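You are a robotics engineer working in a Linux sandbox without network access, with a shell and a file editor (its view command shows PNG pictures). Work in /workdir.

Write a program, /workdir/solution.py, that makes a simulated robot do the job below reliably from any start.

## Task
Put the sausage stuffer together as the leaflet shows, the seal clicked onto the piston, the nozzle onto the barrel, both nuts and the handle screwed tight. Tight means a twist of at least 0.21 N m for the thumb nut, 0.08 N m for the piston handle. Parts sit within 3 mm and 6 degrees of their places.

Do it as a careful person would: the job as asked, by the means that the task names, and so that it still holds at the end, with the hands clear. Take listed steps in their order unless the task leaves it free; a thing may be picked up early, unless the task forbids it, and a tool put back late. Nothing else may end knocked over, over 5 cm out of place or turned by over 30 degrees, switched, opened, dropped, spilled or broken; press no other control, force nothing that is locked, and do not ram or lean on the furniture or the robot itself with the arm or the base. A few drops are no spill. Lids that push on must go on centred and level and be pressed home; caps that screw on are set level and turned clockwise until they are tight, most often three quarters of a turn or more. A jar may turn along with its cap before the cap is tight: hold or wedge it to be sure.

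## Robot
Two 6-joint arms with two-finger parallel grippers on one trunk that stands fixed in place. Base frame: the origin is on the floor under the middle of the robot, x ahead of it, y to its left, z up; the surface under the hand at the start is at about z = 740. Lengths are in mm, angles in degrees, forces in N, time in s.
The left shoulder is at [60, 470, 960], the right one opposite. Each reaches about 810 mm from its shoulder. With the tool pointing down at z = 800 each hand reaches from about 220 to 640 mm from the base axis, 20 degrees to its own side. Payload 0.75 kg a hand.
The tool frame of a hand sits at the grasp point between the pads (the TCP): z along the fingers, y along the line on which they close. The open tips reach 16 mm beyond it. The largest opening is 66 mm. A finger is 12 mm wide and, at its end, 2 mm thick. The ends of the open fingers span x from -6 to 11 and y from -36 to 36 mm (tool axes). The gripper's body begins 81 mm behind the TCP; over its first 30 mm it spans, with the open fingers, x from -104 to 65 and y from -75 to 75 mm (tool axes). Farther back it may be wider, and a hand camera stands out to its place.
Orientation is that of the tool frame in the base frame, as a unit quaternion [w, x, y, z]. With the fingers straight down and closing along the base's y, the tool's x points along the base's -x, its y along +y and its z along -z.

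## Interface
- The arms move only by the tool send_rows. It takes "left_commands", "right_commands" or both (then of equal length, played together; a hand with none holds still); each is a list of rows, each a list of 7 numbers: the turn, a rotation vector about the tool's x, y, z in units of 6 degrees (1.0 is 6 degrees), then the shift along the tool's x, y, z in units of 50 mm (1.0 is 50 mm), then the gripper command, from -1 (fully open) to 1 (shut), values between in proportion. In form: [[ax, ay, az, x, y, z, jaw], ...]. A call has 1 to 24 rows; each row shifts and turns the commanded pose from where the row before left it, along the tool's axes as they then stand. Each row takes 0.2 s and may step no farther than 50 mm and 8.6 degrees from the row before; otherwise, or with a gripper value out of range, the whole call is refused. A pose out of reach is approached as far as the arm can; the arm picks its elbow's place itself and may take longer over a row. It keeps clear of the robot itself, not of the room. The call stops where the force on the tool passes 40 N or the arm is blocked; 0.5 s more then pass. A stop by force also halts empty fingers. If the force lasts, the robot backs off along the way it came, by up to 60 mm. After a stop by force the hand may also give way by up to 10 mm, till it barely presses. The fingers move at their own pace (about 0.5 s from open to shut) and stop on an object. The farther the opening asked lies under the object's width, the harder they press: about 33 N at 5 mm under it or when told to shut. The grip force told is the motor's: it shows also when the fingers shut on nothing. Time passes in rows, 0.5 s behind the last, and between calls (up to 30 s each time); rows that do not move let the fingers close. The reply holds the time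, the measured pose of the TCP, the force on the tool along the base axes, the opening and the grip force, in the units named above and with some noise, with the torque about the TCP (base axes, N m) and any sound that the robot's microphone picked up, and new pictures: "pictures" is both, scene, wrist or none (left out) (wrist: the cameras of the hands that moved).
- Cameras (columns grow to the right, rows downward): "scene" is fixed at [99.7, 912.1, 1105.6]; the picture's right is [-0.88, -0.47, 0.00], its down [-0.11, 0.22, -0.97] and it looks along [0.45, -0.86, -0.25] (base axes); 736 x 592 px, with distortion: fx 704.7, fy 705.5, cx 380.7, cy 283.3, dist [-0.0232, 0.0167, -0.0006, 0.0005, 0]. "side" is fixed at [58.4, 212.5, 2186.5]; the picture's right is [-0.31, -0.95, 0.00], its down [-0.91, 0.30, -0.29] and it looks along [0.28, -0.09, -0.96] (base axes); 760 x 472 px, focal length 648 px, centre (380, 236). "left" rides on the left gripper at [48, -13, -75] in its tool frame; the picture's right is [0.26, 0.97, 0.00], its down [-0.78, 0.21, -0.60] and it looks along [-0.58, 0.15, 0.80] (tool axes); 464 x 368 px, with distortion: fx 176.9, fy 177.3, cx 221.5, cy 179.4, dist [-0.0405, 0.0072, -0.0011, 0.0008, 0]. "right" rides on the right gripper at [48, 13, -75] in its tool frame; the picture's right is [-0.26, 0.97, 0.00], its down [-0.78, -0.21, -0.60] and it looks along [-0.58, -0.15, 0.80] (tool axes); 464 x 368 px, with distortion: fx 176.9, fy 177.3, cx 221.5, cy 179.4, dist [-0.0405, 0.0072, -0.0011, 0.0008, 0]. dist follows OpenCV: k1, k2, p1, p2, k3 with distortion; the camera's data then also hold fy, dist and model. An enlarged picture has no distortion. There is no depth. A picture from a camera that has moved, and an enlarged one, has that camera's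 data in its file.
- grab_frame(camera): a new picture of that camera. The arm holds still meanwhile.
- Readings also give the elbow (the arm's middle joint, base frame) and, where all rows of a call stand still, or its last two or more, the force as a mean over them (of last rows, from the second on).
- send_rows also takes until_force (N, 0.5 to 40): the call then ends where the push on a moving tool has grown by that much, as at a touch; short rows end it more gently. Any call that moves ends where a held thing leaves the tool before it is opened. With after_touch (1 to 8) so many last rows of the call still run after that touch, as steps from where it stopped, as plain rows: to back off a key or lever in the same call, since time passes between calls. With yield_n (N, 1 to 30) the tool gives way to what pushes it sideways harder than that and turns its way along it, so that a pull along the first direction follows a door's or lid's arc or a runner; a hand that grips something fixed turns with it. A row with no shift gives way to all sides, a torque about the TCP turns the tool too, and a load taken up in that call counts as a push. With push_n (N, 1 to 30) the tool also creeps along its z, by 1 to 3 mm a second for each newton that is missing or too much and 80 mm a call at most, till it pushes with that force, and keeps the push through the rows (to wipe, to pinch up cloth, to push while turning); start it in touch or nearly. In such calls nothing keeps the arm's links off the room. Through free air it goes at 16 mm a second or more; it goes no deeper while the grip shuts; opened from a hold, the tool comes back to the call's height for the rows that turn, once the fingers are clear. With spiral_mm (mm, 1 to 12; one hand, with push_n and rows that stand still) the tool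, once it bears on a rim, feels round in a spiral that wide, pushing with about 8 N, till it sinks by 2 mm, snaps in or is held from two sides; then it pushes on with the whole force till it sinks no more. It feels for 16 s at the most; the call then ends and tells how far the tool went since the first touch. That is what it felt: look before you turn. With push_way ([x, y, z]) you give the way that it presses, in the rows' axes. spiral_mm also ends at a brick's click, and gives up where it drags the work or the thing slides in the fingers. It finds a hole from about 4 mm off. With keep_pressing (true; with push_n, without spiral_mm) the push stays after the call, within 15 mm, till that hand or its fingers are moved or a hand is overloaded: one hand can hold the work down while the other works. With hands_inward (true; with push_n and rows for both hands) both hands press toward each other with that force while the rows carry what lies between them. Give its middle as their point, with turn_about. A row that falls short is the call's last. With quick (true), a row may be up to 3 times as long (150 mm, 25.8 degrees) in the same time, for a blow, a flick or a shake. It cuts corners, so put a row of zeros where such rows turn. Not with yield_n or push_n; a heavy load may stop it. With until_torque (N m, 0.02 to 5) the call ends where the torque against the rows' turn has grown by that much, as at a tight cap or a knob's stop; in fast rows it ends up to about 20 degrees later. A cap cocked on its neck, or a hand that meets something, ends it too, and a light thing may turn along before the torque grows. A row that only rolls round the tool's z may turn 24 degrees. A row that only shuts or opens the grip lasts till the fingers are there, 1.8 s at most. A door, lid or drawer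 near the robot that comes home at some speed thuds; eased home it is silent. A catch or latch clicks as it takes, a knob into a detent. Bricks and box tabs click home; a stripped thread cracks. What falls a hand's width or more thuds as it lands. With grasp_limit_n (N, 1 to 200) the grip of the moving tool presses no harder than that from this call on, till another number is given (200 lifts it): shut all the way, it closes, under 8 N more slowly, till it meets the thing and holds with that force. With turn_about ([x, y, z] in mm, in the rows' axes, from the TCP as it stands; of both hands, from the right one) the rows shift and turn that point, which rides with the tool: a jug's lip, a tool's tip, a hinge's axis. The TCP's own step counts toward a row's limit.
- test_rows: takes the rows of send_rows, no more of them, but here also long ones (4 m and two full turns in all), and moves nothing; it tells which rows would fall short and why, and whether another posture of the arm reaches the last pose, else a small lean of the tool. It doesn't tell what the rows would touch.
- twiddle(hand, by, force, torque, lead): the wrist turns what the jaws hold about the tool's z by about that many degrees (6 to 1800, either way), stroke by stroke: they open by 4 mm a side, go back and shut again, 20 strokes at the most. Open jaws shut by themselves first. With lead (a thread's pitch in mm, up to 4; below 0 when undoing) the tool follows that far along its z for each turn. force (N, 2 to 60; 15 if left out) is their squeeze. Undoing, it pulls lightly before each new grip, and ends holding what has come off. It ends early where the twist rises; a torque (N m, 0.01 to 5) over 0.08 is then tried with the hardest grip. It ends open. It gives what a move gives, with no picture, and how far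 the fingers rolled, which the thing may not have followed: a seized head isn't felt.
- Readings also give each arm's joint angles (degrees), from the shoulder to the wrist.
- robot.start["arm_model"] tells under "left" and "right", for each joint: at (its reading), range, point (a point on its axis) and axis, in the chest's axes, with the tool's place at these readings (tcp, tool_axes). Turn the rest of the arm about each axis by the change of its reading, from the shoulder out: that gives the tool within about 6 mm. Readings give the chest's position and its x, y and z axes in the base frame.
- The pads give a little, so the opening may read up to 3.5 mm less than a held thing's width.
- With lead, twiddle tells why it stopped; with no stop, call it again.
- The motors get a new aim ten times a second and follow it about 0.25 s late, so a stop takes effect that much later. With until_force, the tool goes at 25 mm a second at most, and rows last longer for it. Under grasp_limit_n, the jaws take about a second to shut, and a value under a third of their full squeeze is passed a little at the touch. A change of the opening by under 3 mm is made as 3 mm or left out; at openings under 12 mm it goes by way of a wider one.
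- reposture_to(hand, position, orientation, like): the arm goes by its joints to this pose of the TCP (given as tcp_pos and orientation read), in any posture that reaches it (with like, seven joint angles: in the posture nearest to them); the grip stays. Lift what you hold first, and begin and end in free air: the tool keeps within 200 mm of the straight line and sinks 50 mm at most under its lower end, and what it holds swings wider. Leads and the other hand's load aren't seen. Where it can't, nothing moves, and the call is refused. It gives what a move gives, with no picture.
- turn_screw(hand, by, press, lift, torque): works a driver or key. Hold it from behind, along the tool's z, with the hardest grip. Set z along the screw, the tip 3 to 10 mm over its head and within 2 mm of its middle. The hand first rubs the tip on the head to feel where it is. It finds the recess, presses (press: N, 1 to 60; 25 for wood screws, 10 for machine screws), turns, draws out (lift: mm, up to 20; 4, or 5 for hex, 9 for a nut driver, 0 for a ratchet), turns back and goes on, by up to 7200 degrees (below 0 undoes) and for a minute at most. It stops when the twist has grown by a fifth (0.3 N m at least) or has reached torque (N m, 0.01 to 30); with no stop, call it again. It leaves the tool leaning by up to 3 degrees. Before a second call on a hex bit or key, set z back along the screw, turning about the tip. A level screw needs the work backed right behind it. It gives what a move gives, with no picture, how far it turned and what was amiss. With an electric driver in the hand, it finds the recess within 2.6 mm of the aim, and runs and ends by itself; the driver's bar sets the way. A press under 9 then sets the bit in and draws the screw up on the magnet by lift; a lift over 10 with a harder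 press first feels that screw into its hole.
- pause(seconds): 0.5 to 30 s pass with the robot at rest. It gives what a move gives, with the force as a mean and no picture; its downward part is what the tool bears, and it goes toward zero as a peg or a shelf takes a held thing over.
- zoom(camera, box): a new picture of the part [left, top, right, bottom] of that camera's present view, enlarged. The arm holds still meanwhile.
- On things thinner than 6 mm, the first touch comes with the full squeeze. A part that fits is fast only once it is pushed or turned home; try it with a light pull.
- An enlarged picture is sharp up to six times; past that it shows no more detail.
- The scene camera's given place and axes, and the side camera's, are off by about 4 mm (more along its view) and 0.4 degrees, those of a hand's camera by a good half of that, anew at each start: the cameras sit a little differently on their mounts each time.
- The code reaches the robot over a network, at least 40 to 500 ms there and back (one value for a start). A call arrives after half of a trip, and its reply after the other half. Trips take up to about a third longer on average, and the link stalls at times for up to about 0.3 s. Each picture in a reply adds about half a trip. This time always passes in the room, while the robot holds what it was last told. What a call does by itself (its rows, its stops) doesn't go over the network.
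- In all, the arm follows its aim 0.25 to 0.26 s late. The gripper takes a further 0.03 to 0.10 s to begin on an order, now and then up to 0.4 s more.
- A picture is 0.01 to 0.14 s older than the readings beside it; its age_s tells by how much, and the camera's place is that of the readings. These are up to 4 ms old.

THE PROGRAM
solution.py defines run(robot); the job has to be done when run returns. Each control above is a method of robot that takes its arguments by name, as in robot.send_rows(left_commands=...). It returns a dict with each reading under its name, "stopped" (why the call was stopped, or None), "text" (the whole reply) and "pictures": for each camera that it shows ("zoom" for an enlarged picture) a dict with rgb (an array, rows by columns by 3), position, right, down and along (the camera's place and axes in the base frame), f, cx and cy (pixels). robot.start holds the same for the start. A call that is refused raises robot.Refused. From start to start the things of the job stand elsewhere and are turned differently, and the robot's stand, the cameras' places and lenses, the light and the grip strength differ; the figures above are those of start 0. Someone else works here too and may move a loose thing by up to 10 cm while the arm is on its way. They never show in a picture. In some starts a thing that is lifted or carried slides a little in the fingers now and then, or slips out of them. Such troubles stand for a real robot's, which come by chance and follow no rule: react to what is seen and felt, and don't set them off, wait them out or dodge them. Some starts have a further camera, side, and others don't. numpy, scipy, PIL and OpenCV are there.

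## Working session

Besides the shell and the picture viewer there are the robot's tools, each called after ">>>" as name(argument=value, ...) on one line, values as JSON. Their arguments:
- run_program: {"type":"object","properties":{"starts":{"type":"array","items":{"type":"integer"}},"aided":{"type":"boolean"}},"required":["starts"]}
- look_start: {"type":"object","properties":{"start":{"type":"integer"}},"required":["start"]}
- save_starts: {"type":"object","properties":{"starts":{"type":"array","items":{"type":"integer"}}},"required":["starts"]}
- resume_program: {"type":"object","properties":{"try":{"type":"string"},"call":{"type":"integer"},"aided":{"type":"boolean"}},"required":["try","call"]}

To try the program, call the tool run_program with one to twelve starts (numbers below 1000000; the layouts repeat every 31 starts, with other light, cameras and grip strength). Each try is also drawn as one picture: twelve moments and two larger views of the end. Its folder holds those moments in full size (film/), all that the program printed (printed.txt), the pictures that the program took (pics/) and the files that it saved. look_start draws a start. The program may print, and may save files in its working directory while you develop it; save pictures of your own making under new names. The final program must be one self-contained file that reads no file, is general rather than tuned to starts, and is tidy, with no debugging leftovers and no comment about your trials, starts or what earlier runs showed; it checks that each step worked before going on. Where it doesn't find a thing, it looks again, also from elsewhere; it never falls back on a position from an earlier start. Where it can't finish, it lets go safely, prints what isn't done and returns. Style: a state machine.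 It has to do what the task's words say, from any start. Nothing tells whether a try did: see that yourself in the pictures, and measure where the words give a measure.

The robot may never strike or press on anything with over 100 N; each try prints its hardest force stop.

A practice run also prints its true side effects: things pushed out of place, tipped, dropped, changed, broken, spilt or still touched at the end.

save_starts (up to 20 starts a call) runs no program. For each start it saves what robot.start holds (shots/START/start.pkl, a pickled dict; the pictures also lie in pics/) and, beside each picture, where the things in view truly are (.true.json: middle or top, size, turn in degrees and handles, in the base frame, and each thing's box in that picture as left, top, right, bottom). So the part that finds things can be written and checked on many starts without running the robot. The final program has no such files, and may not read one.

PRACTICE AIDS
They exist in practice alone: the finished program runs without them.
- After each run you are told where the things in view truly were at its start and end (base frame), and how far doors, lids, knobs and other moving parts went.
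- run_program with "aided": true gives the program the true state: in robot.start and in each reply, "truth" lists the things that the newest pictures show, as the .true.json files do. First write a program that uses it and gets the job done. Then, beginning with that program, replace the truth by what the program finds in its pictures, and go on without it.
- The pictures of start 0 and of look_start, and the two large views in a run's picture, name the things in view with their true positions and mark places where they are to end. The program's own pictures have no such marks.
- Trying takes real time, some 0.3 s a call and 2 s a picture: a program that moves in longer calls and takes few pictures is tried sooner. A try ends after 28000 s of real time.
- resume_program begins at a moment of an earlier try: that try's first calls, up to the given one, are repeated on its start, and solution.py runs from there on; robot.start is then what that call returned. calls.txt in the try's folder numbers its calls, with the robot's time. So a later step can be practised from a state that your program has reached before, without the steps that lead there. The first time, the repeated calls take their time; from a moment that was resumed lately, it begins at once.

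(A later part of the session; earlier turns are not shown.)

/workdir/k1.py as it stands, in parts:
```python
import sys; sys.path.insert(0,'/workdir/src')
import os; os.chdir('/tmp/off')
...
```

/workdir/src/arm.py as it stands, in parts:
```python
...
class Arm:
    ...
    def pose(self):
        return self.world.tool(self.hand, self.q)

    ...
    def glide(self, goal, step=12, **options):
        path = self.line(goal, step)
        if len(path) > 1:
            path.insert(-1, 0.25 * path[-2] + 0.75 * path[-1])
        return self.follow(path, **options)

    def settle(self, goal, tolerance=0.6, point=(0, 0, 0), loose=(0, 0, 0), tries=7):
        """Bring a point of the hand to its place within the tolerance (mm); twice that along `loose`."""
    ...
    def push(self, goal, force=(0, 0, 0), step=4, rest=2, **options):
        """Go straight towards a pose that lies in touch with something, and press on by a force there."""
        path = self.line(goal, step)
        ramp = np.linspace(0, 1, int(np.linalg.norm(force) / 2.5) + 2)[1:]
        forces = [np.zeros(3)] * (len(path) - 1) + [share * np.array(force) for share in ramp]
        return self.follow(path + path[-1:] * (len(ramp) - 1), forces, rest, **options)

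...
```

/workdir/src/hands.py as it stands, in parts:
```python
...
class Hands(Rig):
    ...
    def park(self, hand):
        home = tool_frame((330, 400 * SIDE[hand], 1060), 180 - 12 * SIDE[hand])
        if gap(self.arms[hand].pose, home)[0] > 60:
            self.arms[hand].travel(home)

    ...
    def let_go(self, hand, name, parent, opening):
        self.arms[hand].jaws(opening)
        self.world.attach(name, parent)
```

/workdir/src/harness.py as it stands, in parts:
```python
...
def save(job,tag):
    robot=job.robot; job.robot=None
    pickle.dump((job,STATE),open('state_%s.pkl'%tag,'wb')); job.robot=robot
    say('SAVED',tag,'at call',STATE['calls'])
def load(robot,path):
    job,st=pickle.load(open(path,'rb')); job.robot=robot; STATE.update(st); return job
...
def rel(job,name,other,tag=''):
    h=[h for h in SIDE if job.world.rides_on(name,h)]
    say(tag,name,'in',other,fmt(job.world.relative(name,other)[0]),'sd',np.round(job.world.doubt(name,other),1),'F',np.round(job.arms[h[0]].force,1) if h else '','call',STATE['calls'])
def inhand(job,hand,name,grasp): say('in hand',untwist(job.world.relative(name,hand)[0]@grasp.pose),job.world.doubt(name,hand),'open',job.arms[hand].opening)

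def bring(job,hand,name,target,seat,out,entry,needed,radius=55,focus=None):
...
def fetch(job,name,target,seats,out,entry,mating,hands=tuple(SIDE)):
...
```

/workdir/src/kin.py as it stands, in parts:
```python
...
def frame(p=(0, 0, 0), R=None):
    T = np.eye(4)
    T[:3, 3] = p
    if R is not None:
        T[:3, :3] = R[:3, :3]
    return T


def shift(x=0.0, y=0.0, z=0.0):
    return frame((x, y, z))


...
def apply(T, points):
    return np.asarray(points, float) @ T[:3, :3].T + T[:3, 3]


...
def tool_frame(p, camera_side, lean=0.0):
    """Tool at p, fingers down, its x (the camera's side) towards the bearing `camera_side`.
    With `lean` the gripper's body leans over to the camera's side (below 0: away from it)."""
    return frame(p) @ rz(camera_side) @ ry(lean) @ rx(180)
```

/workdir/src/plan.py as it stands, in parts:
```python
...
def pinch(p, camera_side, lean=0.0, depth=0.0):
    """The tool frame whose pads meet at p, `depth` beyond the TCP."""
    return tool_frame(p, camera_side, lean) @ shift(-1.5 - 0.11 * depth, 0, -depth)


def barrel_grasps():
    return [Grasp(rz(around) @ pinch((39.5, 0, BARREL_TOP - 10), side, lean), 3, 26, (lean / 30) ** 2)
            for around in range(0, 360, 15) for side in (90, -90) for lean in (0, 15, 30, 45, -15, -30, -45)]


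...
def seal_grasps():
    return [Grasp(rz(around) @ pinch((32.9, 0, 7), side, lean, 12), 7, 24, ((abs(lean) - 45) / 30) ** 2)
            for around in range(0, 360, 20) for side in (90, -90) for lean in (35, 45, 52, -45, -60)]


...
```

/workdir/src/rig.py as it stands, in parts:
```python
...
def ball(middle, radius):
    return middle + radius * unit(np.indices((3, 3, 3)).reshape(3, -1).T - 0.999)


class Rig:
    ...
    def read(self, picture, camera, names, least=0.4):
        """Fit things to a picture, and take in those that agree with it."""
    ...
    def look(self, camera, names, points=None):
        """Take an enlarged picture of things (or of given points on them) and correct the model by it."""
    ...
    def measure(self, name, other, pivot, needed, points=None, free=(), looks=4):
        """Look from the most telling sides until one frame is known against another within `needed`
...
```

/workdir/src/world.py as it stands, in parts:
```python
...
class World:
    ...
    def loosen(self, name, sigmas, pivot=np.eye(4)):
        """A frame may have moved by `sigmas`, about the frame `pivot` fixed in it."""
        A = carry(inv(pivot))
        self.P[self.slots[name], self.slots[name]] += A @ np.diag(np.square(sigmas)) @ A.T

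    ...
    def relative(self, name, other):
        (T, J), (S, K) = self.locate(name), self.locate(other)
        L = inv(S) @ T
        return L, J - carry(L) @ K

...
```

```bash
cd /workdir; python - <<'EOF'
s=open('src/plan.py').read()
s=s.replace('''def barrel_grasps''','''def nip(p, camera_side, lean):
    """The tool frame whose fingertips have their lowest corner at p."""
    return tool_frame(p, camera_side, lean) @ shift(-TIP_X - 5 * np.sign(lean), 0, -TIP_Z)


def barrel_grasps''')
s=s.replace('''rz(around) @ pinch((32.9, 0, 7), side, lean, 12), 7, 24, ((abs(lean) - 45) / 30) ** 2)
            for around in range(0, 360, 20) for side in (90, -90) for lean in (35, 45, 52, -45, -60)]''','''rz(around) @ nip((32.9, -2 * np.sign(side * lean), 4.5), side, lean), 7, 24, (lean / 60) ** 2)
            for around in range(0, 360, 20) for side in (90, -90) for lean in (49, 54, -32, -42)]''')
open('src/plan.py','w').write(s)
EOF
cat > solution.py <<'EOF'
import sys; sys.path.insert(0,'/workdir/src')
from harness import *
def run(robot):
    job=load(robot,'/workdir/runs/021_start55/state_nozzle.pkl'); W=job.world
    W.put('nozzle',frame((262,-52,753))@rz(-145),(3,3,3,3,3,3))
    job.park('left')
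    a=job.arms['right']
    job.measure('piston','right',np.eye(4),(1.5,1.5,1.5,1,1,9),free=['right'])
    hand,a,grasp,seat=fetch(job,'seal','piston',[shift(z=19)@rz(r) for r in range(0,360,20)],UP,170,['piston'])
    save(job,'sealheld')
    tool,d=bring(job,hand,'seal','piston',seat,UP,170,(1,1,1.5,1.5,1.5,99))
    inhand(job,hand,'seal',grasp)
    a.glide(tool(20),10); job.look(hand,['piston','seal']); rel(job,'seal','piston')
    a.glide(tool(8)); job.measure('seal','piston',np.eye(4),(.3,.3,.4,.5,.5,99),ball(apply(W.pose('piston'),(0,0,20)),45)); rel(job,'seal','piston'); inhand(job,hand,'seal',grasp)
    a.settle(tool(4),.6,W.relative('seal',hand)[0][:3,3],d); rel(job,'seal','piston')
    save(job,'sealhover')
    for z,f in ((-1,0),(-4,0),(-4,3)):
        a.push(tool(z),f*d); rel(job,'seal','piston','push')
    a.push(a.pose)
    job.let_go(hand,'seal','piston',14); a.glide(shift(z=20)@a.pose)
    W.loosen('seal',(1.5,1.5,4,4,4,1)); W.loosen('piston',(2,2,.1,.1,.1,2)); job.look(hand,['piston','seal'],ball(apply(W.pose('piston'),(0,0,20)),45)); job.look('scene',['piston','seal'],ball(apply(W.pose('piston'),(0,0,20)),45)); rel(job,'seal','piston')
    save(job,'sealon')
EOF
```

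```text
(no output)
```

>>> resume_program(try="021_start55", call=102)

```text
start 55: the program ran to its end; ended at 239 s after 37 calls; force stops 0; side effects: none; picture: runs/022_start55/film.png
truly, at the start (base frame, mm): stuffer base middle [362.0, 10.0, 826.0], turned -52.0 degrees; stuffer barrel middle [433.0, 417.0, 799.0], turned -92.0 degrees; stuffer piston middle [427.0, -395.0, 836.0], turned -88.0 degrees; guide bridge middle [325.0, -338.0, 751.0], turned -88.0 degrees; sausage nozzle middle [307.0, 287.0, 764.0], turned -92.0 degrees; piston seal middle [423.0, -275.0, 750.0], turned -88.0 degrees; thumb nut middle [315.0, 447.0, 754.0], turned 81.0 degrees; thumb nut middle [410.0, -148.0, 750.0], turned 138.0 degrees; piston handle middle [227.0, -392.0, 759.0], turned -105.0 degrees; parts tray middle [340.0, -338.0, 745.0], turned -88.0 degrees; parts tray middle [368.0, 359.0, 752.0], turned -92.0 degrees; oregano shaker middle [595.0, -251.0, 786.0], turned -90.0 degrees; fennel shaker middle [595.0, -327.0, 786.0], turned -90.0 degrees; checked napkin middle [661.0, -49.0, 764.0], its own corners [[566.0, -63.0, 741.0], [617.0, 34.0, 740.0], [700.0, 21.0, 741.0], [688.0, -180.0, 743.0]], 24% lying open
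truly, at the end (base frame, mm): stuffer base middle [362.0, 10.0, 826.0], turned -52.0 degrees; stuffer barrel middle [349.0, 0.0, 814.0], turned -52.0 degrees; stuffer piston middle [433.0, -398.0, 836.0], turned -88.0 degrees; guide bridge middle [325.0, -338.0, 751.0], turned -88.0 degrees; sausage nozzle middle [222.0, -81.0, 753.0], turned -55.0 degrees; piston seal middle [430.0, -396.0, 765.0], turned -92.0 degrees; thumb nut middle [315.0, 447.0, 754.0], turned 81.0 degrees; thumb nut middle [410.0, -148.0, 750.0], turned 138.0 degrees; piston handle middle [227.0, -392.0, 759.0], turned -105.0 degrees; parts tray middle [340.0, -338.0, 745.0], turned -88.0 degrees; parmesan shaker middle [595.0, -403.0, 786.0], turned -90.0 degrees; fennel shaker middle [595.0, -327.0, 786.0], turned -90.0 degrees; parts tray middle [595.0, -365.0, 745.0], turned -90.0 degrees; chili shaker middle [595.0, -479.0, 786.0], turned -90.0 degrees; oregano shaker middle [595.0, -251.0, 786.0], turned -90.0 degrees; parts tray middle [368.0, 359.0, 752.0], turned -92.0 degrees
```

```bash
cd /workdir; cat $(ls -d runs/* | tail -1)/log.txt | cut -c1-200
```

```text
  pic 29 scene f=2001: piston 0.68 n811 s2.3 [ 4.7 -1.3  4.   0.4 -0.3 -0.4]
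  pic 30 right f=219: piston 0.60 n394 s2.7 [-0.1  4.5  4.3  0.4 -0.2  0. ]
TAKE seal right lean 32 (-20.8 -26.0 19.0 | yaw -30.0 tilt 148.0)
  pic 31 right f=478: seal 0.92 n521 s0.9 [-0.3  1.3  0.2 -0.1 -0.3  0.4]
  pic 32 right f=514: seal 0.90 n608 s0.9 [-0.1  0.1 -0.3 -0.1 -0.1  0.1]
taken tool (397.9 -254.9 762.9 | yaw -117.5 tilt 147.9) open 7.0 F [-0.3  0.   0. ] M [-0.07 -0.02  0.04] call 117
lifted tool (398.4 -254.3 803.3 | yaw -117.5 tilt 148.1) open 7.0 F [ 2.   1.5 -1.8] M [-0.01 -0.01  0.  ] call 118
  pic 33 right f=380: seal 0.85 n439 s1.5 [ 2.3 -1.6 -0.3  0.  -1.7 -2.5]
in hand [ 0.46  0.28  1.24 -0.62  1.54  2.65] [0.2  0.21 0.43 0.31 0.39 0.93] open 7.0
SAVED sealheld at call 119
  pic 34 right f=310: piston REJECT 0.22 n44 s0.5 [ 0.3  0.1  0.1 -0.  -0.1  0. ]; seal 0.82 n360 s0.4 [ 0.   0.   0.   0.1 -0.   0.1]
  pic 35 scene f=2884: piston REJECT 0.25 n257 s0.5 [ 0.3 -0.3  0.4 -0.  -0.   0. ]; seal 0.94 n704 s3.0 [ 0.6 -2.1 -0.6 -0.2  0.9 -0.3]
 seal in piston (-2.4 -3.0 198.4 | yaw 0.0 tilt 0.9) sd [0.7 0.5 0.6 0.2 0.2 1.5] F [0.1 0.2 0.5] call 123
  pic 36 right f=293: piston REJECT 0.38 n29 s0.2 [ 0.1  0.   0.1 -0.   0.   0. ]; seal 0.81 n339 s0.2 [ 0. -0. -0.  0. -0. -0.]
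 seal in piston (0.3 -0.2 193.6 | yaw -0.1 tilt 0.3) sd [0.7 0.5 0.6 0.2 0.2 1.4] F [-0.3  0.1  0.9] call 125
settled seal in piston (0.3 -0.2 193.6 | yaw -0.1 tilt 0.3) sd [0.7 0.5 0.6 0.2 0.2 1.4] F [-0.3  0.1  0.9] call 125
in hand [ 0.64  0.26  1.15 -0.76  1.14  2.63] [0.16 0.17 0.32 0.21 0.21 0.57] open 7.0
  pic 37 right f=306: piston 0.60 n248 s2.2 [-0.9  0.1 -0.4 -0.2 -0.2 -0.3]; seal 0.83 n287 s0.5 [ 0.1 -0.  -0.1  0.  -0.   0. ]
 seal in piston (-0.6 0.7 40.7 | yaw 0.3 tilt 0.5) sd [0.2 0.2 0.5 0.2 0.2 1.3] F [1.1 0.3 0.8] call 127
  pic 38 scene f=3737: piston 0.66 n840 s2.0 [ 2.8 -1.7  3.3 -0.1  0.1  0.4]; seal 0.98 n694 s1.8 [-1.2  0.8 -0.6 -0.1  0.1  0. ]
 seal in piston (-0.7 -0.5 27.5 | yaw -0.0 tilt 0.6) sd [0.2 0.2 0.2 0.1 0.1 0.8] F [-1.2 -2.2  1.7] call 129
in hand [ 0.65  0.26  1.07 -0.85  1.23  2.55] [0.15 0.16 0.31 0.18 0.18 0.44] open 7.0
 seal in piston (-0.3 -0.3 22.3 | yaw 0.1 tilt 0.6) sd [0.2 0.2 0.3 0.1 0.1 0.8] F [ 2.1  1.1 -1.6] call 131
SAVED sealhover at call 131
push seal in piston (-0.9 -0.2 18.8 | yaw 0.4 tilt 0.1) sd [0.2 0.2 0.3 0.1 0.1 0.8] F [ 0.5 -0.1  0.7] call 132
push seal in piston (-0.8 -0.4 18.0 | yaw 0.3 tilt 0.1) sd [0.2 0.2 0.3 0.1 0.1 0.8] F [-3.9 -0.2  7.6] call 133
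push seal in piston (-0.7 -0.5 17.9 | yaw -0.1 tilt 0.1) sd [0.2 0.2 0.3 0.1 0.1 0.8] F [-3.6 -0.4  9.3] call 134
  pic 39 right f=403: piston 0.44 n273 s1.8 [-2.1  2.7  0.  -0.1 -0.1 -0.4]; seal 0.73 n348 s2.9 [ 4.1  1.   0.6  4.1 -1.7 -0.1]
  pic 40 scene f=3722: piston REJECT 0.21 n712 s4.5 [ 2.2  0.1  1.3 -0.2  0.2  1.6]; seal REJECT 0.29 n727 s1.7 [-0.8  0.3 -2.1  0.3 -0.6 -0.1]
 seal in piston (2.6 0.4 18.5 | yaw -0.2 tilt 4.6) sd [0.3 0.3 0.7 0.6 0.8 1.1] F  call 139
SAVED sealon at call 139
```

```bash
cd /workdir; ls; wc -l src/*.py; cat solution.py
```

```text
all.txt
calfit.pkl
k1.py
lay.py
layouts.pkl
mont.py
o2.py
offline.py
pics
runs
shots
solution.py
src
start0
t1.py
t10.py
t2.py
t3.py
t4.py
t5.py
t6.py
t7.py
t8.py
t9.py
v
  179 src/arm.py
   66 src/dev.py
   80 src/hands.py
   92 src/harness.py
  196 src/kin.py
  115 src/parts.py
   49 src/parts0.py
  153 src/plan.py
  142 src/rig.py
  124 src/room.py
  191 src/see.py
  123 src/see0.py
  103 src/shapes.py
  173 src/world.py
 1786 total
import sys; sys.path.insert(0,'/workdir/src')
from harness import *
def run(robot):
    job=load(robot,'/workdir/runs/021_start55/state_nozzle.pkl'); W=job.world
    W.put('nozzle',frame((262,-52,753))@rz(-145),(3,3,3,3,3,3))
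    job.park('left')
    a=job.arms['right']
    job.measure('piston','right',np.eye(4),(1.5,1.5,1.5,1,1,9),free=['right'])
    hand,a,grasp,seat=fetch(job,'seal','piston',[shift(z=19)@rz(r) for r in range(0,360,20)],UP,170,['piston'])
    save(job,'sealheld')
    tool,d=bring(job,hand,'seal','piston',seat,UP,170,(1,1,1.5,1.5,1.5,99))
    inhand(job,hand,'seal',grasp)
    a.glide(tool(20),10); job.look(hand,['piston','seal']); rel(job,'seal','piston')
    a.glide(tool(8)); job.measure('seal','piston',np.eye(4),(.3,.3,.4,.5,.5,99),ball(apply(W.pose('piston'),(0,0,20)),45)); rel(job,'seal','piston'); inhand(job,hand,'seal',grasp)
    a.settle(tool(4),.6,W.relative('seal',hand)[0][:3,3],d); rel(job,'seal','piston')
    save(job,'sealhover')
    for z,f in ((-1,0),(-4,0),(-4,3)):
        a.push(tool(z),f*d); rel(job,'seal','piston','push')
    a.push(a.pose)
    job.let_go(hand,'seal','piston',14); a.glide(shift(z=20)@a.pose)
    W.loosen('seal',(1.5,1.5,4,4,4,1)); W.loosen('piston',(2,2,.1,.1,.1,2)); job.look(hand,['piston','seal'],ball(apply(W.pose('piston'),(0,0,20)),45)); job.look('scene',['piston','seal'],ball(apply(W.pose('piston'),(0,0,20)),45)); rel(job,'seal','piston')
    save(job,'sealon')
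```

```bash
cd /workdir/src; cat kin.py shapes.py parts.py
```

```text
import math
import numpy as np
import cv2
from scipy.spatial.transform import Rotation

# ---------------------------------------------------------------- geometry

UP = np.array([0.0, 0.0, 1.0])


def unit(v):
    v = np.asarray(v, float)
    return v / np.linalg.norm(v, axis=-1, keepdims=True)


def cross(a, b):
    return a[..., [1, 2, 0]] * b[..., [2, 0, 1]] - a[..., [2, 0, 1]] * b[..., [1, 2, 0]]


def wrap(deg):
    return (deg + 180.0) % 360.0 - 180.0


def heading(deg):
    return np.array([np.cos(np.radians(deg)), np.sin(np.radians(deg)), 0.0])


def bearing(v):
    return float(np.degrees(np.arctan2(v[1], v[0])))


def turn(rotvec):
    """Rotation matrix of a rotation vector in degrees."""
    return cv2.Rodrigues(np.radians(np.asarray(rotvec, float)))[0]


def rotvec(R):
    v = np.array([R[2, 1] - R[1, 2], R[0, 2] - R[2, 0], R[1, 0] - R[0, 1]]) / 2
    sine, cosine = np.linalg.norm(v), (np.trace(R[:3, :3]) - 1) / 2
    if cosine < -0.99:
        return Rotation.from_matrix(R[:3, :3]).as_rotvec(degrees=True)
    return v * np.degrees(np.arctan2(sine, cosine) / max(sine, 1e-12))


def frame(p=(0, 0, 0), R=None):
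    T = np.eye(4)
    T[:3, 3] = p
    if R is not None:
        T[:3, :3] = R[:3, :3]
    return T


def shift(x=0.0, y=0.0, z=0.0):
    return frame((x, y, z))


def rx(deg):
    c, s = math.cos(math.radians(deg)), math.sin(math.radians(deg))
    return np.array([[1, 0, 0, 0], [0, c, -s, 0], [0, s, c, 0], [0, 0, 0, 1.0]])


def ry(deg):
    c, s = math.cos(math.radians(deg)), math.sin(math.radians(deg))
    return np.array([[c, 0, s, 0], [0, 1, 0, 0], [-s, 0, c, 0], [0, 0, 0, 1.0]])


def rz(deg):
    c, s = math.cos(math.radians(deg)), math.sin(math.radians(deg))
    return np.array([[c, -s, 0, 0], [s, c, 0, 0], [0, 0, 1, 0], [0, 0, 0, 1.0]])


def inv(T):
    return frame(-T[:3, :3].T @ T[:3, 3], T[:3, :3].T)


def apply(T, points):
    return np.asarray(points, float) @ T[:3, :3].T + T[:3, 3]


def blend(A, B, s):
    R = A[:3, :3] @ turn(s * rotvec(A[:3, :3].T @ B[:3, :3]))
    return frame((1 - s) * A[:3, 3] + s * B[:3, 3], R)


def gap(A, B):
    """Distance (mm) and angle (degrees) between two frames."""
    return (float(np.linalg.norm(A[:3, 3] - B[:3, 3])),
            float(np.linalg.norm(rotvec(A[:3, :3].T @ B[:3, :3]))))


def twist(d):
    """Frame of a small shift (mm) and turn (degrees)."""
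    return frame(d[:3], turn(d[3:]))


def untwist(T):
    return np.r_[T[:3, 3], rotvec(T)]


def carry(L):
    """Matrix that takes a small twist of a frame to that of the frame L fixed in it."""
    Rt, A = L[:3, :3].T, np.zeros((6, 6))
    A[:3, :3] = A[3:, 3:] = Rt
    A[:3, 3:] = Rt @ np.radians(cross(np.eye(3), L[:3, 3])).T
    return A


def about(point, R):
    """The rotation R about a point."""
    return frame(point) @ frame(R=R) @ frame(-np.asarray(point, float))


def swing(a, b):
    """The smallest rotation that takes the direction a to b."""
    axis = cross(unit(a), unit(b))
    sine = np.linalg.norm(axis)
    return turn(axis / max(sine, 1e-9) * np.degrees(np.arctan2(sine, unit(a) @ unit(b))))


def yaw_of(T):
    return bearing(T[:3, 0])


def tilt_of(T):
    return float(np.degrees(np.arccos(np.clip(T[2, 2], -1, 1))))


# -------------------------------------------------------------- kinematics

SIDE = {"left": 1.0, "right": -1.0}
OTHER = {"left": "right", "right": "left"}
UPPER_ARM = np.array([59.55, 0.0, 300.0])
FOREARM = 300.0
WRIST_TO_TCP = 199.7
JOINT_LOW = np.array([-175.0, -104.0, 2.0, -175.0, -105.0, -175.0])
JOINT_HIGH = np.array([175.0, 70.0, 178.0, 175.0, 126.0, 175.0])


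def shoulder(hand):
    return np.array([60.0, 470.0 * SIDE[hand], 960.0])


def chain(hand, q):
    """Tool frame, and a point and the axis of every joint, at the angles q."""
    s = -SIDE[hand]
    waist = frame(shoulder(hand)) @ rz(s * q[0])
    elbow = waist @ ry(q[1]) @ frame(UPPER_ARM) @ ry(q[2] - 90)
    wrist = elbow @ shift(FOREARM) @ rx(s * q[3]) @ ry(q[4])
    tool = wrist @ rx(s * q[5]) @ shift(WRIST_TO_TCP) @ ry(90)
    points = [waist[:3, 3]] * 2 + [elbow[:3, 3]] + [wrist[:3, 3]] * 3
    axes = [s * UP, waist[:3, 1], waist[:3, 1], s * elbow[:3, 0], wrist[:3, 1], s * wrist[:3, 0]]
    return tool, np.array(points), np.array(axes)


def forward(hand, q):
    return chain(hand, q)[0]


def jacobian(hand, q, point=None):
    """Shift (mm) of a point on the tool, and its turn (degrees), per degree of each joint."""
    tool, points, axes = chain(hand, q)
    point = tool[:3, 3] if point is None else point
    return np.vstack([np.radians(cross(axes, point - points)).T, axes.T])


def inverse(hand, T, near=None):
    """Elbow-up joint angles for a tool frame (nearest to `near`), or None if out of reach."""
    s = -SIDE[hand]
    w = T[:3, 3] - WRIST_TO_TCP * T[:3, 2] - shoulder(hand)
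    a, d = np.linalg.norm(UPPER_ARM), np.linalg.norm(w)
    if not 60 < d < a + FOREARM - 0.5:
        return None
    crank = np.degrees(np.arctan2(UPPER_ARM[0], UPPER_ARM[2]))
    lift = np.degrees(np.arccos((a * a + d * d - FOREARM ** 2) / (2 * a * d)))
    bend = np.degrees(np.arccos((d * d - a * a - FOREARM ** 2) / (2 * a * FOREARM)))
    q1 = np.degrees(np.arctan2(np.hypot(w[0], w[1]), w[2])) - lift - crank
    q2 = bend + crank
    M = (rz(bearing(w)) @ ry(q1 + q2 - 90))[:3, :3].T @ (T @ ry(-90))[:3, :3]
    pitch = np.degrees(np.arccos(np.clip(M[0, 0], -1, 1)))
    roll = np.degrees(np.arctan2(M[1, 0], -M[2, 0]))
    spin = np.degrees(np.arctan2(M[0, 1], M[0, 2]))
    q = np.array([s * bearing(w), q1, q2, s * roll, pitch, s * spin])
    if near is None:
        return q
    return min((q, flipped(q)), key=lambda c: abs(c[3] - near[3]) + abs(c[4] - near[4]))


def flipped(q):
    """The other wrist posture with the same tool frame."""
    return np.array([*q[:3], wrap(q[3] + 180), -q[4], wrap(q[5] + 180)])


def tool_frame(p, camera_side, lean=0.0):
    """Tool at p, fingers down, its x (the camera's side) towards the bearing `camera_side`.
    With `lean` the gripper's body leans over to the camera's side (below 0: away from it)."""
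    return frame(p) @ rz(camera_side) @ ry(lean) @ rx(180)
from kin import *

# ------------------------------------------------------------------ shapes

RED, BLACK, WHITE, STEEL, HIDDEN = range(5)


def revolve(profile, n=48, T=np.eye(4)):
    """Rings of a body of revolution about z; the profile (r, z) runs up its outside."""
    a = np.linspace(0, 2 * np.pi, n, endpoint=False)
    return np.array([apply(T, np.c_[r * np.cos(a), r * np.sin(a), np.full(n, z)]) for r, z in profile])


def extrude(levels, T=np.eye(4)):
    """Rings of a capped solid from (outline, z) pairs, lowest first; outlines run anticlockwise."""
    rings = [np.c_[np.asarray(o, float), np.full(len(o), z)] for o, z in levels]
    caps = [np.tile(r.mean(0), (len(r), 1)) for r in (rings[0], rings[-1])]
    return apply(T, np.array([caps[0], *rings, caps[1]]))


def oblong(hx, hy, r, n=7):
    points = []
    for k, (sx, sy) in enumerate(((1, 1), (-1, 1), (-1, -1), (1, -1))):
        a = np.radians(90 * k + np.linspace(0, 90, n))
        points += list(np.c_[sx * (hx - r) + r * np.cos(a), sy * (hy - r) + r * np.sin(a)])
    return np.array(points)


def rectangle(x0, x1, y0, y1):
    return [(x1, y0), (x1, y1), (x0, y1), (x0, y0)]


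def block(x0, x1, y0, y1, z0, z1, T=np.eye(4)):
    return extrude([(rectangle(x0, x1, y0, y1), z) for z in (z0, z1)], T)


class Mesh:
    """A solid made of lofted rings, with the edges that can show in a picture."""

    def __init__(self, *lofts):
        triangles, edges, colours, surface = [], [], [], []
        for rings, colour in lofts:
            a, d = rings[:-1], rings[1:]
            b, c = np.roll(a, -1, 1), np.roll(d, -1, 1)
            normal = np.cross(c - a, d - b)
            normal /= np.linalg.norm(normal, axis=-1, keepdims=True) + 1e-12
            for corners in ((a, b, c), (a, c, d)):
                triangles.append(np.stack(corners, 2).reshape(-1, 3, 3))
                colours.append(np.full(len(triangles[-1]), colour))
            closed = np.allclose(rings[0], rings[-1])
            rim = np.stack([a, b, normal, np.roll(normal, 1, 0)], 2)[0 if closed else 1:]
            seam = np.stack([a, d, normal, np.roll(normal, 1, 1)], 2)
            if colour != HIDDEN:
                for group in (rim, seam):
                    edges.append(group.reshape(-1, 4, 3))
                    surface.append(np.full(len(edges[-1]), colour))
        triangles, colours = np.concatenate(triangles), np.concatenate(colours)
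        normal = np.cross(triangles[:, 1] - triangles[:, 0], triangles[:, 2] - triangles[:, 0])
        keep = np.linalg.norm(normal, axis=1) > 1e-6
        self.triangles, self.normals, self.colours = triangles[keep], normal[keep], colours[keep]
        edges = np.concatenate(edges) if edges else np.zeros((0, 4, 3))
        surface = np.concatenate(surface) if surface else np.zeros(0, int)
        bend = np.einsum("ij,ij->i", edges[:, 2], edges[:, 3])
        keep = ((np.linalg.norm(edges[:, 1] - edges[:, 0], axis=1) > 1e-6) & (bend < 0.99999)
                & (np.linalg.norm(edges[:, 2:], axis=2).min(1) > 0.5))
        self.edges, self.edge_colours, self.sharp = edges[keep], surface[keep], bend[keep] < 0.8
        corners = self.triangles.reshape(-1, 3)
        self.low, self.high = corners.min(0), corners.max(0)
        self.middle = (self.low + self.high) / 2
        self.radius = float(np.linalg.norm(corners - self.middle, axis=1).max())

    def outline(self, eye, spacing):
        """Points on the creases and contours seen from `eye`, `spacing` (an angle) apart:
        their places, tangents, outward directions, colours and whether they are contours."""
        a, b, n1, n2 = self.edges.transpose(1, 0, 2)
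        view = eye - (a + b) / 2
        front1, front2 = np.einsum("ij,ij->i", n1, view) > 0, np.einsum("ij,ij->i", n2, view) > 0
        contour = front1 != front2
        shown = np.flatnonzero(contour | (self.sharp & front1))
        view = view[shown]
        span = np.linalg.norm(np.cross((b - a)[shown], view), axis=1) / np.einsum("ij,ij->i", view, view)
        span = np.minimum(span, 2.0)
        end = np.cumsum(span)
        at = np.arange(spacing / 2, end[-1] if len(end) else 0, spacing)
        k = np.searchsorted(end, at)
        i = shown[k]
        points = b[i] + (a[i] - b[i]) * ((end[k] - at) / span[k])[:, None]
        return points, unit(b[i] - a[i]), unit(n1[i] + n2[i] + 1e-9), self.edge_colours[i], contour[i]

    def hides(self, eye, points):
        """Which of the points lie behind this solid for the eye."""
        rays = points - eye
        along = np.clip((rays @ (self.middle - eye)) / np.einsum("ij,ij->i", rays, rays), 0, 1)
        near = np.flatnonzero(np.linalg.norm(eye + along[:, None] * rays - self.middle, axis=1) < self.radius)
        hidden = np.zeros(len(points), bool)
        corners = self.triangles - eye
        corners = corners[np.einsum("ij,ij->i", self.normals, corners[:, 0]) < -1e-6]
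        if len(near) and len(corners):
            M = np.linalg.inv(corners.transpose(0, 2, 1)).astype(np.float32)
            r = rays[near].T.astype(np.float32)
            u, v, w = M[:, 0] @ r, M[:, 1] @ r, M[:, 2] @ r
            hidden[near] = ((np.minimum(np.minimum(u, v), w) >= 0) & (u + v + w > 1)).any(0)
        return hidden
from shapes import *

# ------------------------------------------------------------------- parts

TABLE, TRAY_FLOOR, CRADLE_AXIS = 740.0, 744.0, 764.0
FEET, PLATE, CUP_FLOOR, CUP_TOP = 4.0, 18.0, 19.0, 52.0
POST_Y, POST_SHOULDER, STUD_TOP = 75.0, 152.0, 172.0
OUTLET_Z, COLLAR_X, SPIGOT_X, BARREL_TOP = 22.0, 55.0, 74.0, 110.0
FLANGE, HUB_TOP, ROD_TOP, PISTON_TOP = 8.0, 20.0, 175.0, 184.0
BRIDGE_THICKNESS = 14.0


def base_mesh():
    """Origin on the table under the cup; x out of the slot, y along the posts."""
    section = ((40.8, PLATE), (40.8, CUP_TOP), (47.2, CUP_TOP), (47.2, PLATE))
    cup = np.array([[r * heading(a + s * (360 - 2 * a)) + z * UP
                     for r, z in section for a in [np.degrees(np.arcsin(11.9 / r))]]
                    for s in np.linspace(0, 1, 45)])
    cup = np.array([np.tile(cup[0].mean(0), (4, 1)), *cup, np.tile(cup[-1].mean(0), (4, 1))])
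    edge = oblong(62.5, 100, 19.5)
    post = [(0, PLATE), (8, PLATE), (8, POST_SHOULDER), (3.9, POST_SHOULDER),
            (3.9, STUD_TOP - 1), (2.9, STUD_TOP), (0, STUD_TOP)]
    return Mesh((extrude([(edge, FEET), (edge, PLATE - 1), (oblong(61.5, 99, 18.5), PLATE)]), RED), (cup, RED),
                *[(revolve(post, 24, shift(y=y)), STEEL) for y in (POST_Y, -POST_Y)])


def barrel_mesh():
    """Origin in the middle of its bottom; x along the outlet."""
    body = [(0, 0), (40, 0), (40, 108), (42.5, 108), (42.5, BARREL_TOP), (37.9, BARREL_TOP), (37.9, 3), (0, 3)]
    outlet = [(11, 39), (11, 50), (14.5, 50), (14.5, COLLAR_X), (11, COLLAR_X), (11, SPIGOT_X - 1.2),
              (9.8, SPIGOT_X), (7.9, SPIGOT_X), (7.9, 40), (0, 40)]
    return Mesh((revolve(body), STEEL), (revolve(outlet, 24, shift(z=OUTLET_Z) @ ry(90)), STEEL))


def nozzle_mesh():
    """Origin in the wide mouth; x towards the thin end."""
    wall = [(11.3, 0), (15, 0), (15, 26), (9.5, 40), (7.5, 100), (6.1, 100), (6.1, 40), (11.3, 26), (11.3, 0)]
    return Mesh((revolve(wall, 32, ry(90)), WHITE))


def piston_mesh():
    """Origin in the middle of its face; x towards a corner of the six-sided rod."""
    head = [(0, 0), (34, 0), (36, 2), (36, FLANGE), (29, FLANGE), (29, HUB_TOP - 1.5), (27.5, HUB_TOP), (0, HUB_TOP)]
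    rod = [(0, HUB_TOP), (8, HUB_TOP), (8, ROD_TOP - 1), (7, ROD_TOP), (0, ROD_TOP)]
    stud = [(3.9, ROD_TOP), (3.9, PISTON_TOP - 1), (2.9, PISTON_TOP), (0, PISTON_TOP)]
    return Mesh((revolve(head), WHITE), (revolve(rod, 6), STEEL), (revolve(stud, 16), STEEL))


def seal_mesh():
    return Mesh((revolve([(29.3, 0), (35.5, 0), (36.5, 1), (36.5, 11), (35.5, 12), (29.3, 12), (29.3, 0)]), RED))


def bridge_mesh():
    """Origin under the middle hole; y along its length."""
    edge, top = oblong(17, 93, 16.5), BRIDGE_THICKNESS
    holes = [(revolve([(r + 0.01, top), (r, top), (r, top - 1)], 24, shift(y=y)), STEEL)
             for r, y in ((8.9, 0), (4.9, POST_Y), (4.9, -POST_Y))]
    return Mesh((extrude([(edge, 0), (edge, top)]), RED), *holes)


def nut_mesh():
    """Origin under the thread; x towards one of the six lobes."""
    lobes = np.array([(15 + np.cos(np.radians(6 * a))) * heading(a)[:2] for a in np.arange(0, 360, 7.5)])
    return Mesh((revolve([(0, 0), (10, 0), (10, 7)], 24), STEEL),
                (extrude([(lobes, 7), (lobes, 18), (lobes / 2, 19.7)]), BLACK))


def handle_mesh():
    """Origin under the thread; x along the bar."""
    bar = [(0, -50), (6, -50), (8.5, -47.5), (8.5, 47.5), (6, 50), (0, 50)]
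    return Mesh((revolve([(0, 0), (13, 0), (13, 28), (11, 30), (0, 30)], 32), BLACK),
                (revolve(bar, 24, shift(z=20) @ ry(90)), BLACK))


def tray_mesh():
    levels = [(0.5, 0), (0, 8), (1.5, 10), (3.5, 10), (5, 4)]
    return Mesh((extrude([(oblong(160 - d, 140 - d, 20 - d), z) for d, z in levels]), STEEL))


# Sections of a finger: z, least and greatest x, inner and outer y.
FINGER = np.array([(-76, -20.5, 20.5, 8.5, 27.5), (-57, -20.5, 20.5, 7.5, 27.5), (-55, -24.8, 24.9, 7.3, 27.5),
                   (-50, -28, 28.2, 7.2, 27.3), (-46.8, -27.3, 26.4, 6.65, 26.5), (-36.2, -23.1, 17.6, 5.5, 24.9),
                   (-28, -19.7, 16.2, 4.6, 21.8), (16, -1.7, 8.4, -0.3, 1.36)])
TIP_X, TIP_Z, WIDEST = 3.3, 16.0, 66.0


def finger_mesh(side):
    def loft(sections):
        return extrude([(rectangle(x0, x1, *sorted((side * y0, side * y1))), z) for z, x0, x1, y0, y1 in sections])
    return Mesh((loft(FINGER[:-2]), HIDDEN), (loft(FINGER[-3:]), STEEL))


MESH = {"base": base_mesh(), "barrel": barrel_mesh(), "nozzle": nozzle_mesh(), "piston": piston_mesh(),
        "seal": seal_mesh(), "bridge": bridge_mesh(), "nut": nut_mesh(), "handle": handle_mesh(),
        "tray": tray_mesh()}
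FINGER_MESH = {side: finger_mesh(side) for side in (1, -1)}


def gripper_mesh(hand):
    y = -12.6 * (1 if hand == "left" else -1)
    blocks = [block(-23, 23, -76, 76, -101, -76), block(-38, 25, -22, 22, -200, -101), block(25, 65, y - 12, y + 12, -100, -80),
              block(-23.5, 23.5, -24, 24, -14, 14, shift(-88, 0, -121) @ ry(27)), block(-72, -38, -22, 22, -140, -112)]
    return Mesh(*[(rings, HIDDEN) for rings in blocks])


GRIPPER_MESH = {hand: gripper_mesh(hand) for hand in SIDE}
LINK_MESH = Mesh((block(-28, 28, -28, 28, -30, 330), HIDDEN))


def kind_of(name):
    return name.split()[-1]


def fingers(opening):
    return [(FINGER_MESH[side], shift(y=side * opening / 2)) for side in (1, -1)]
```

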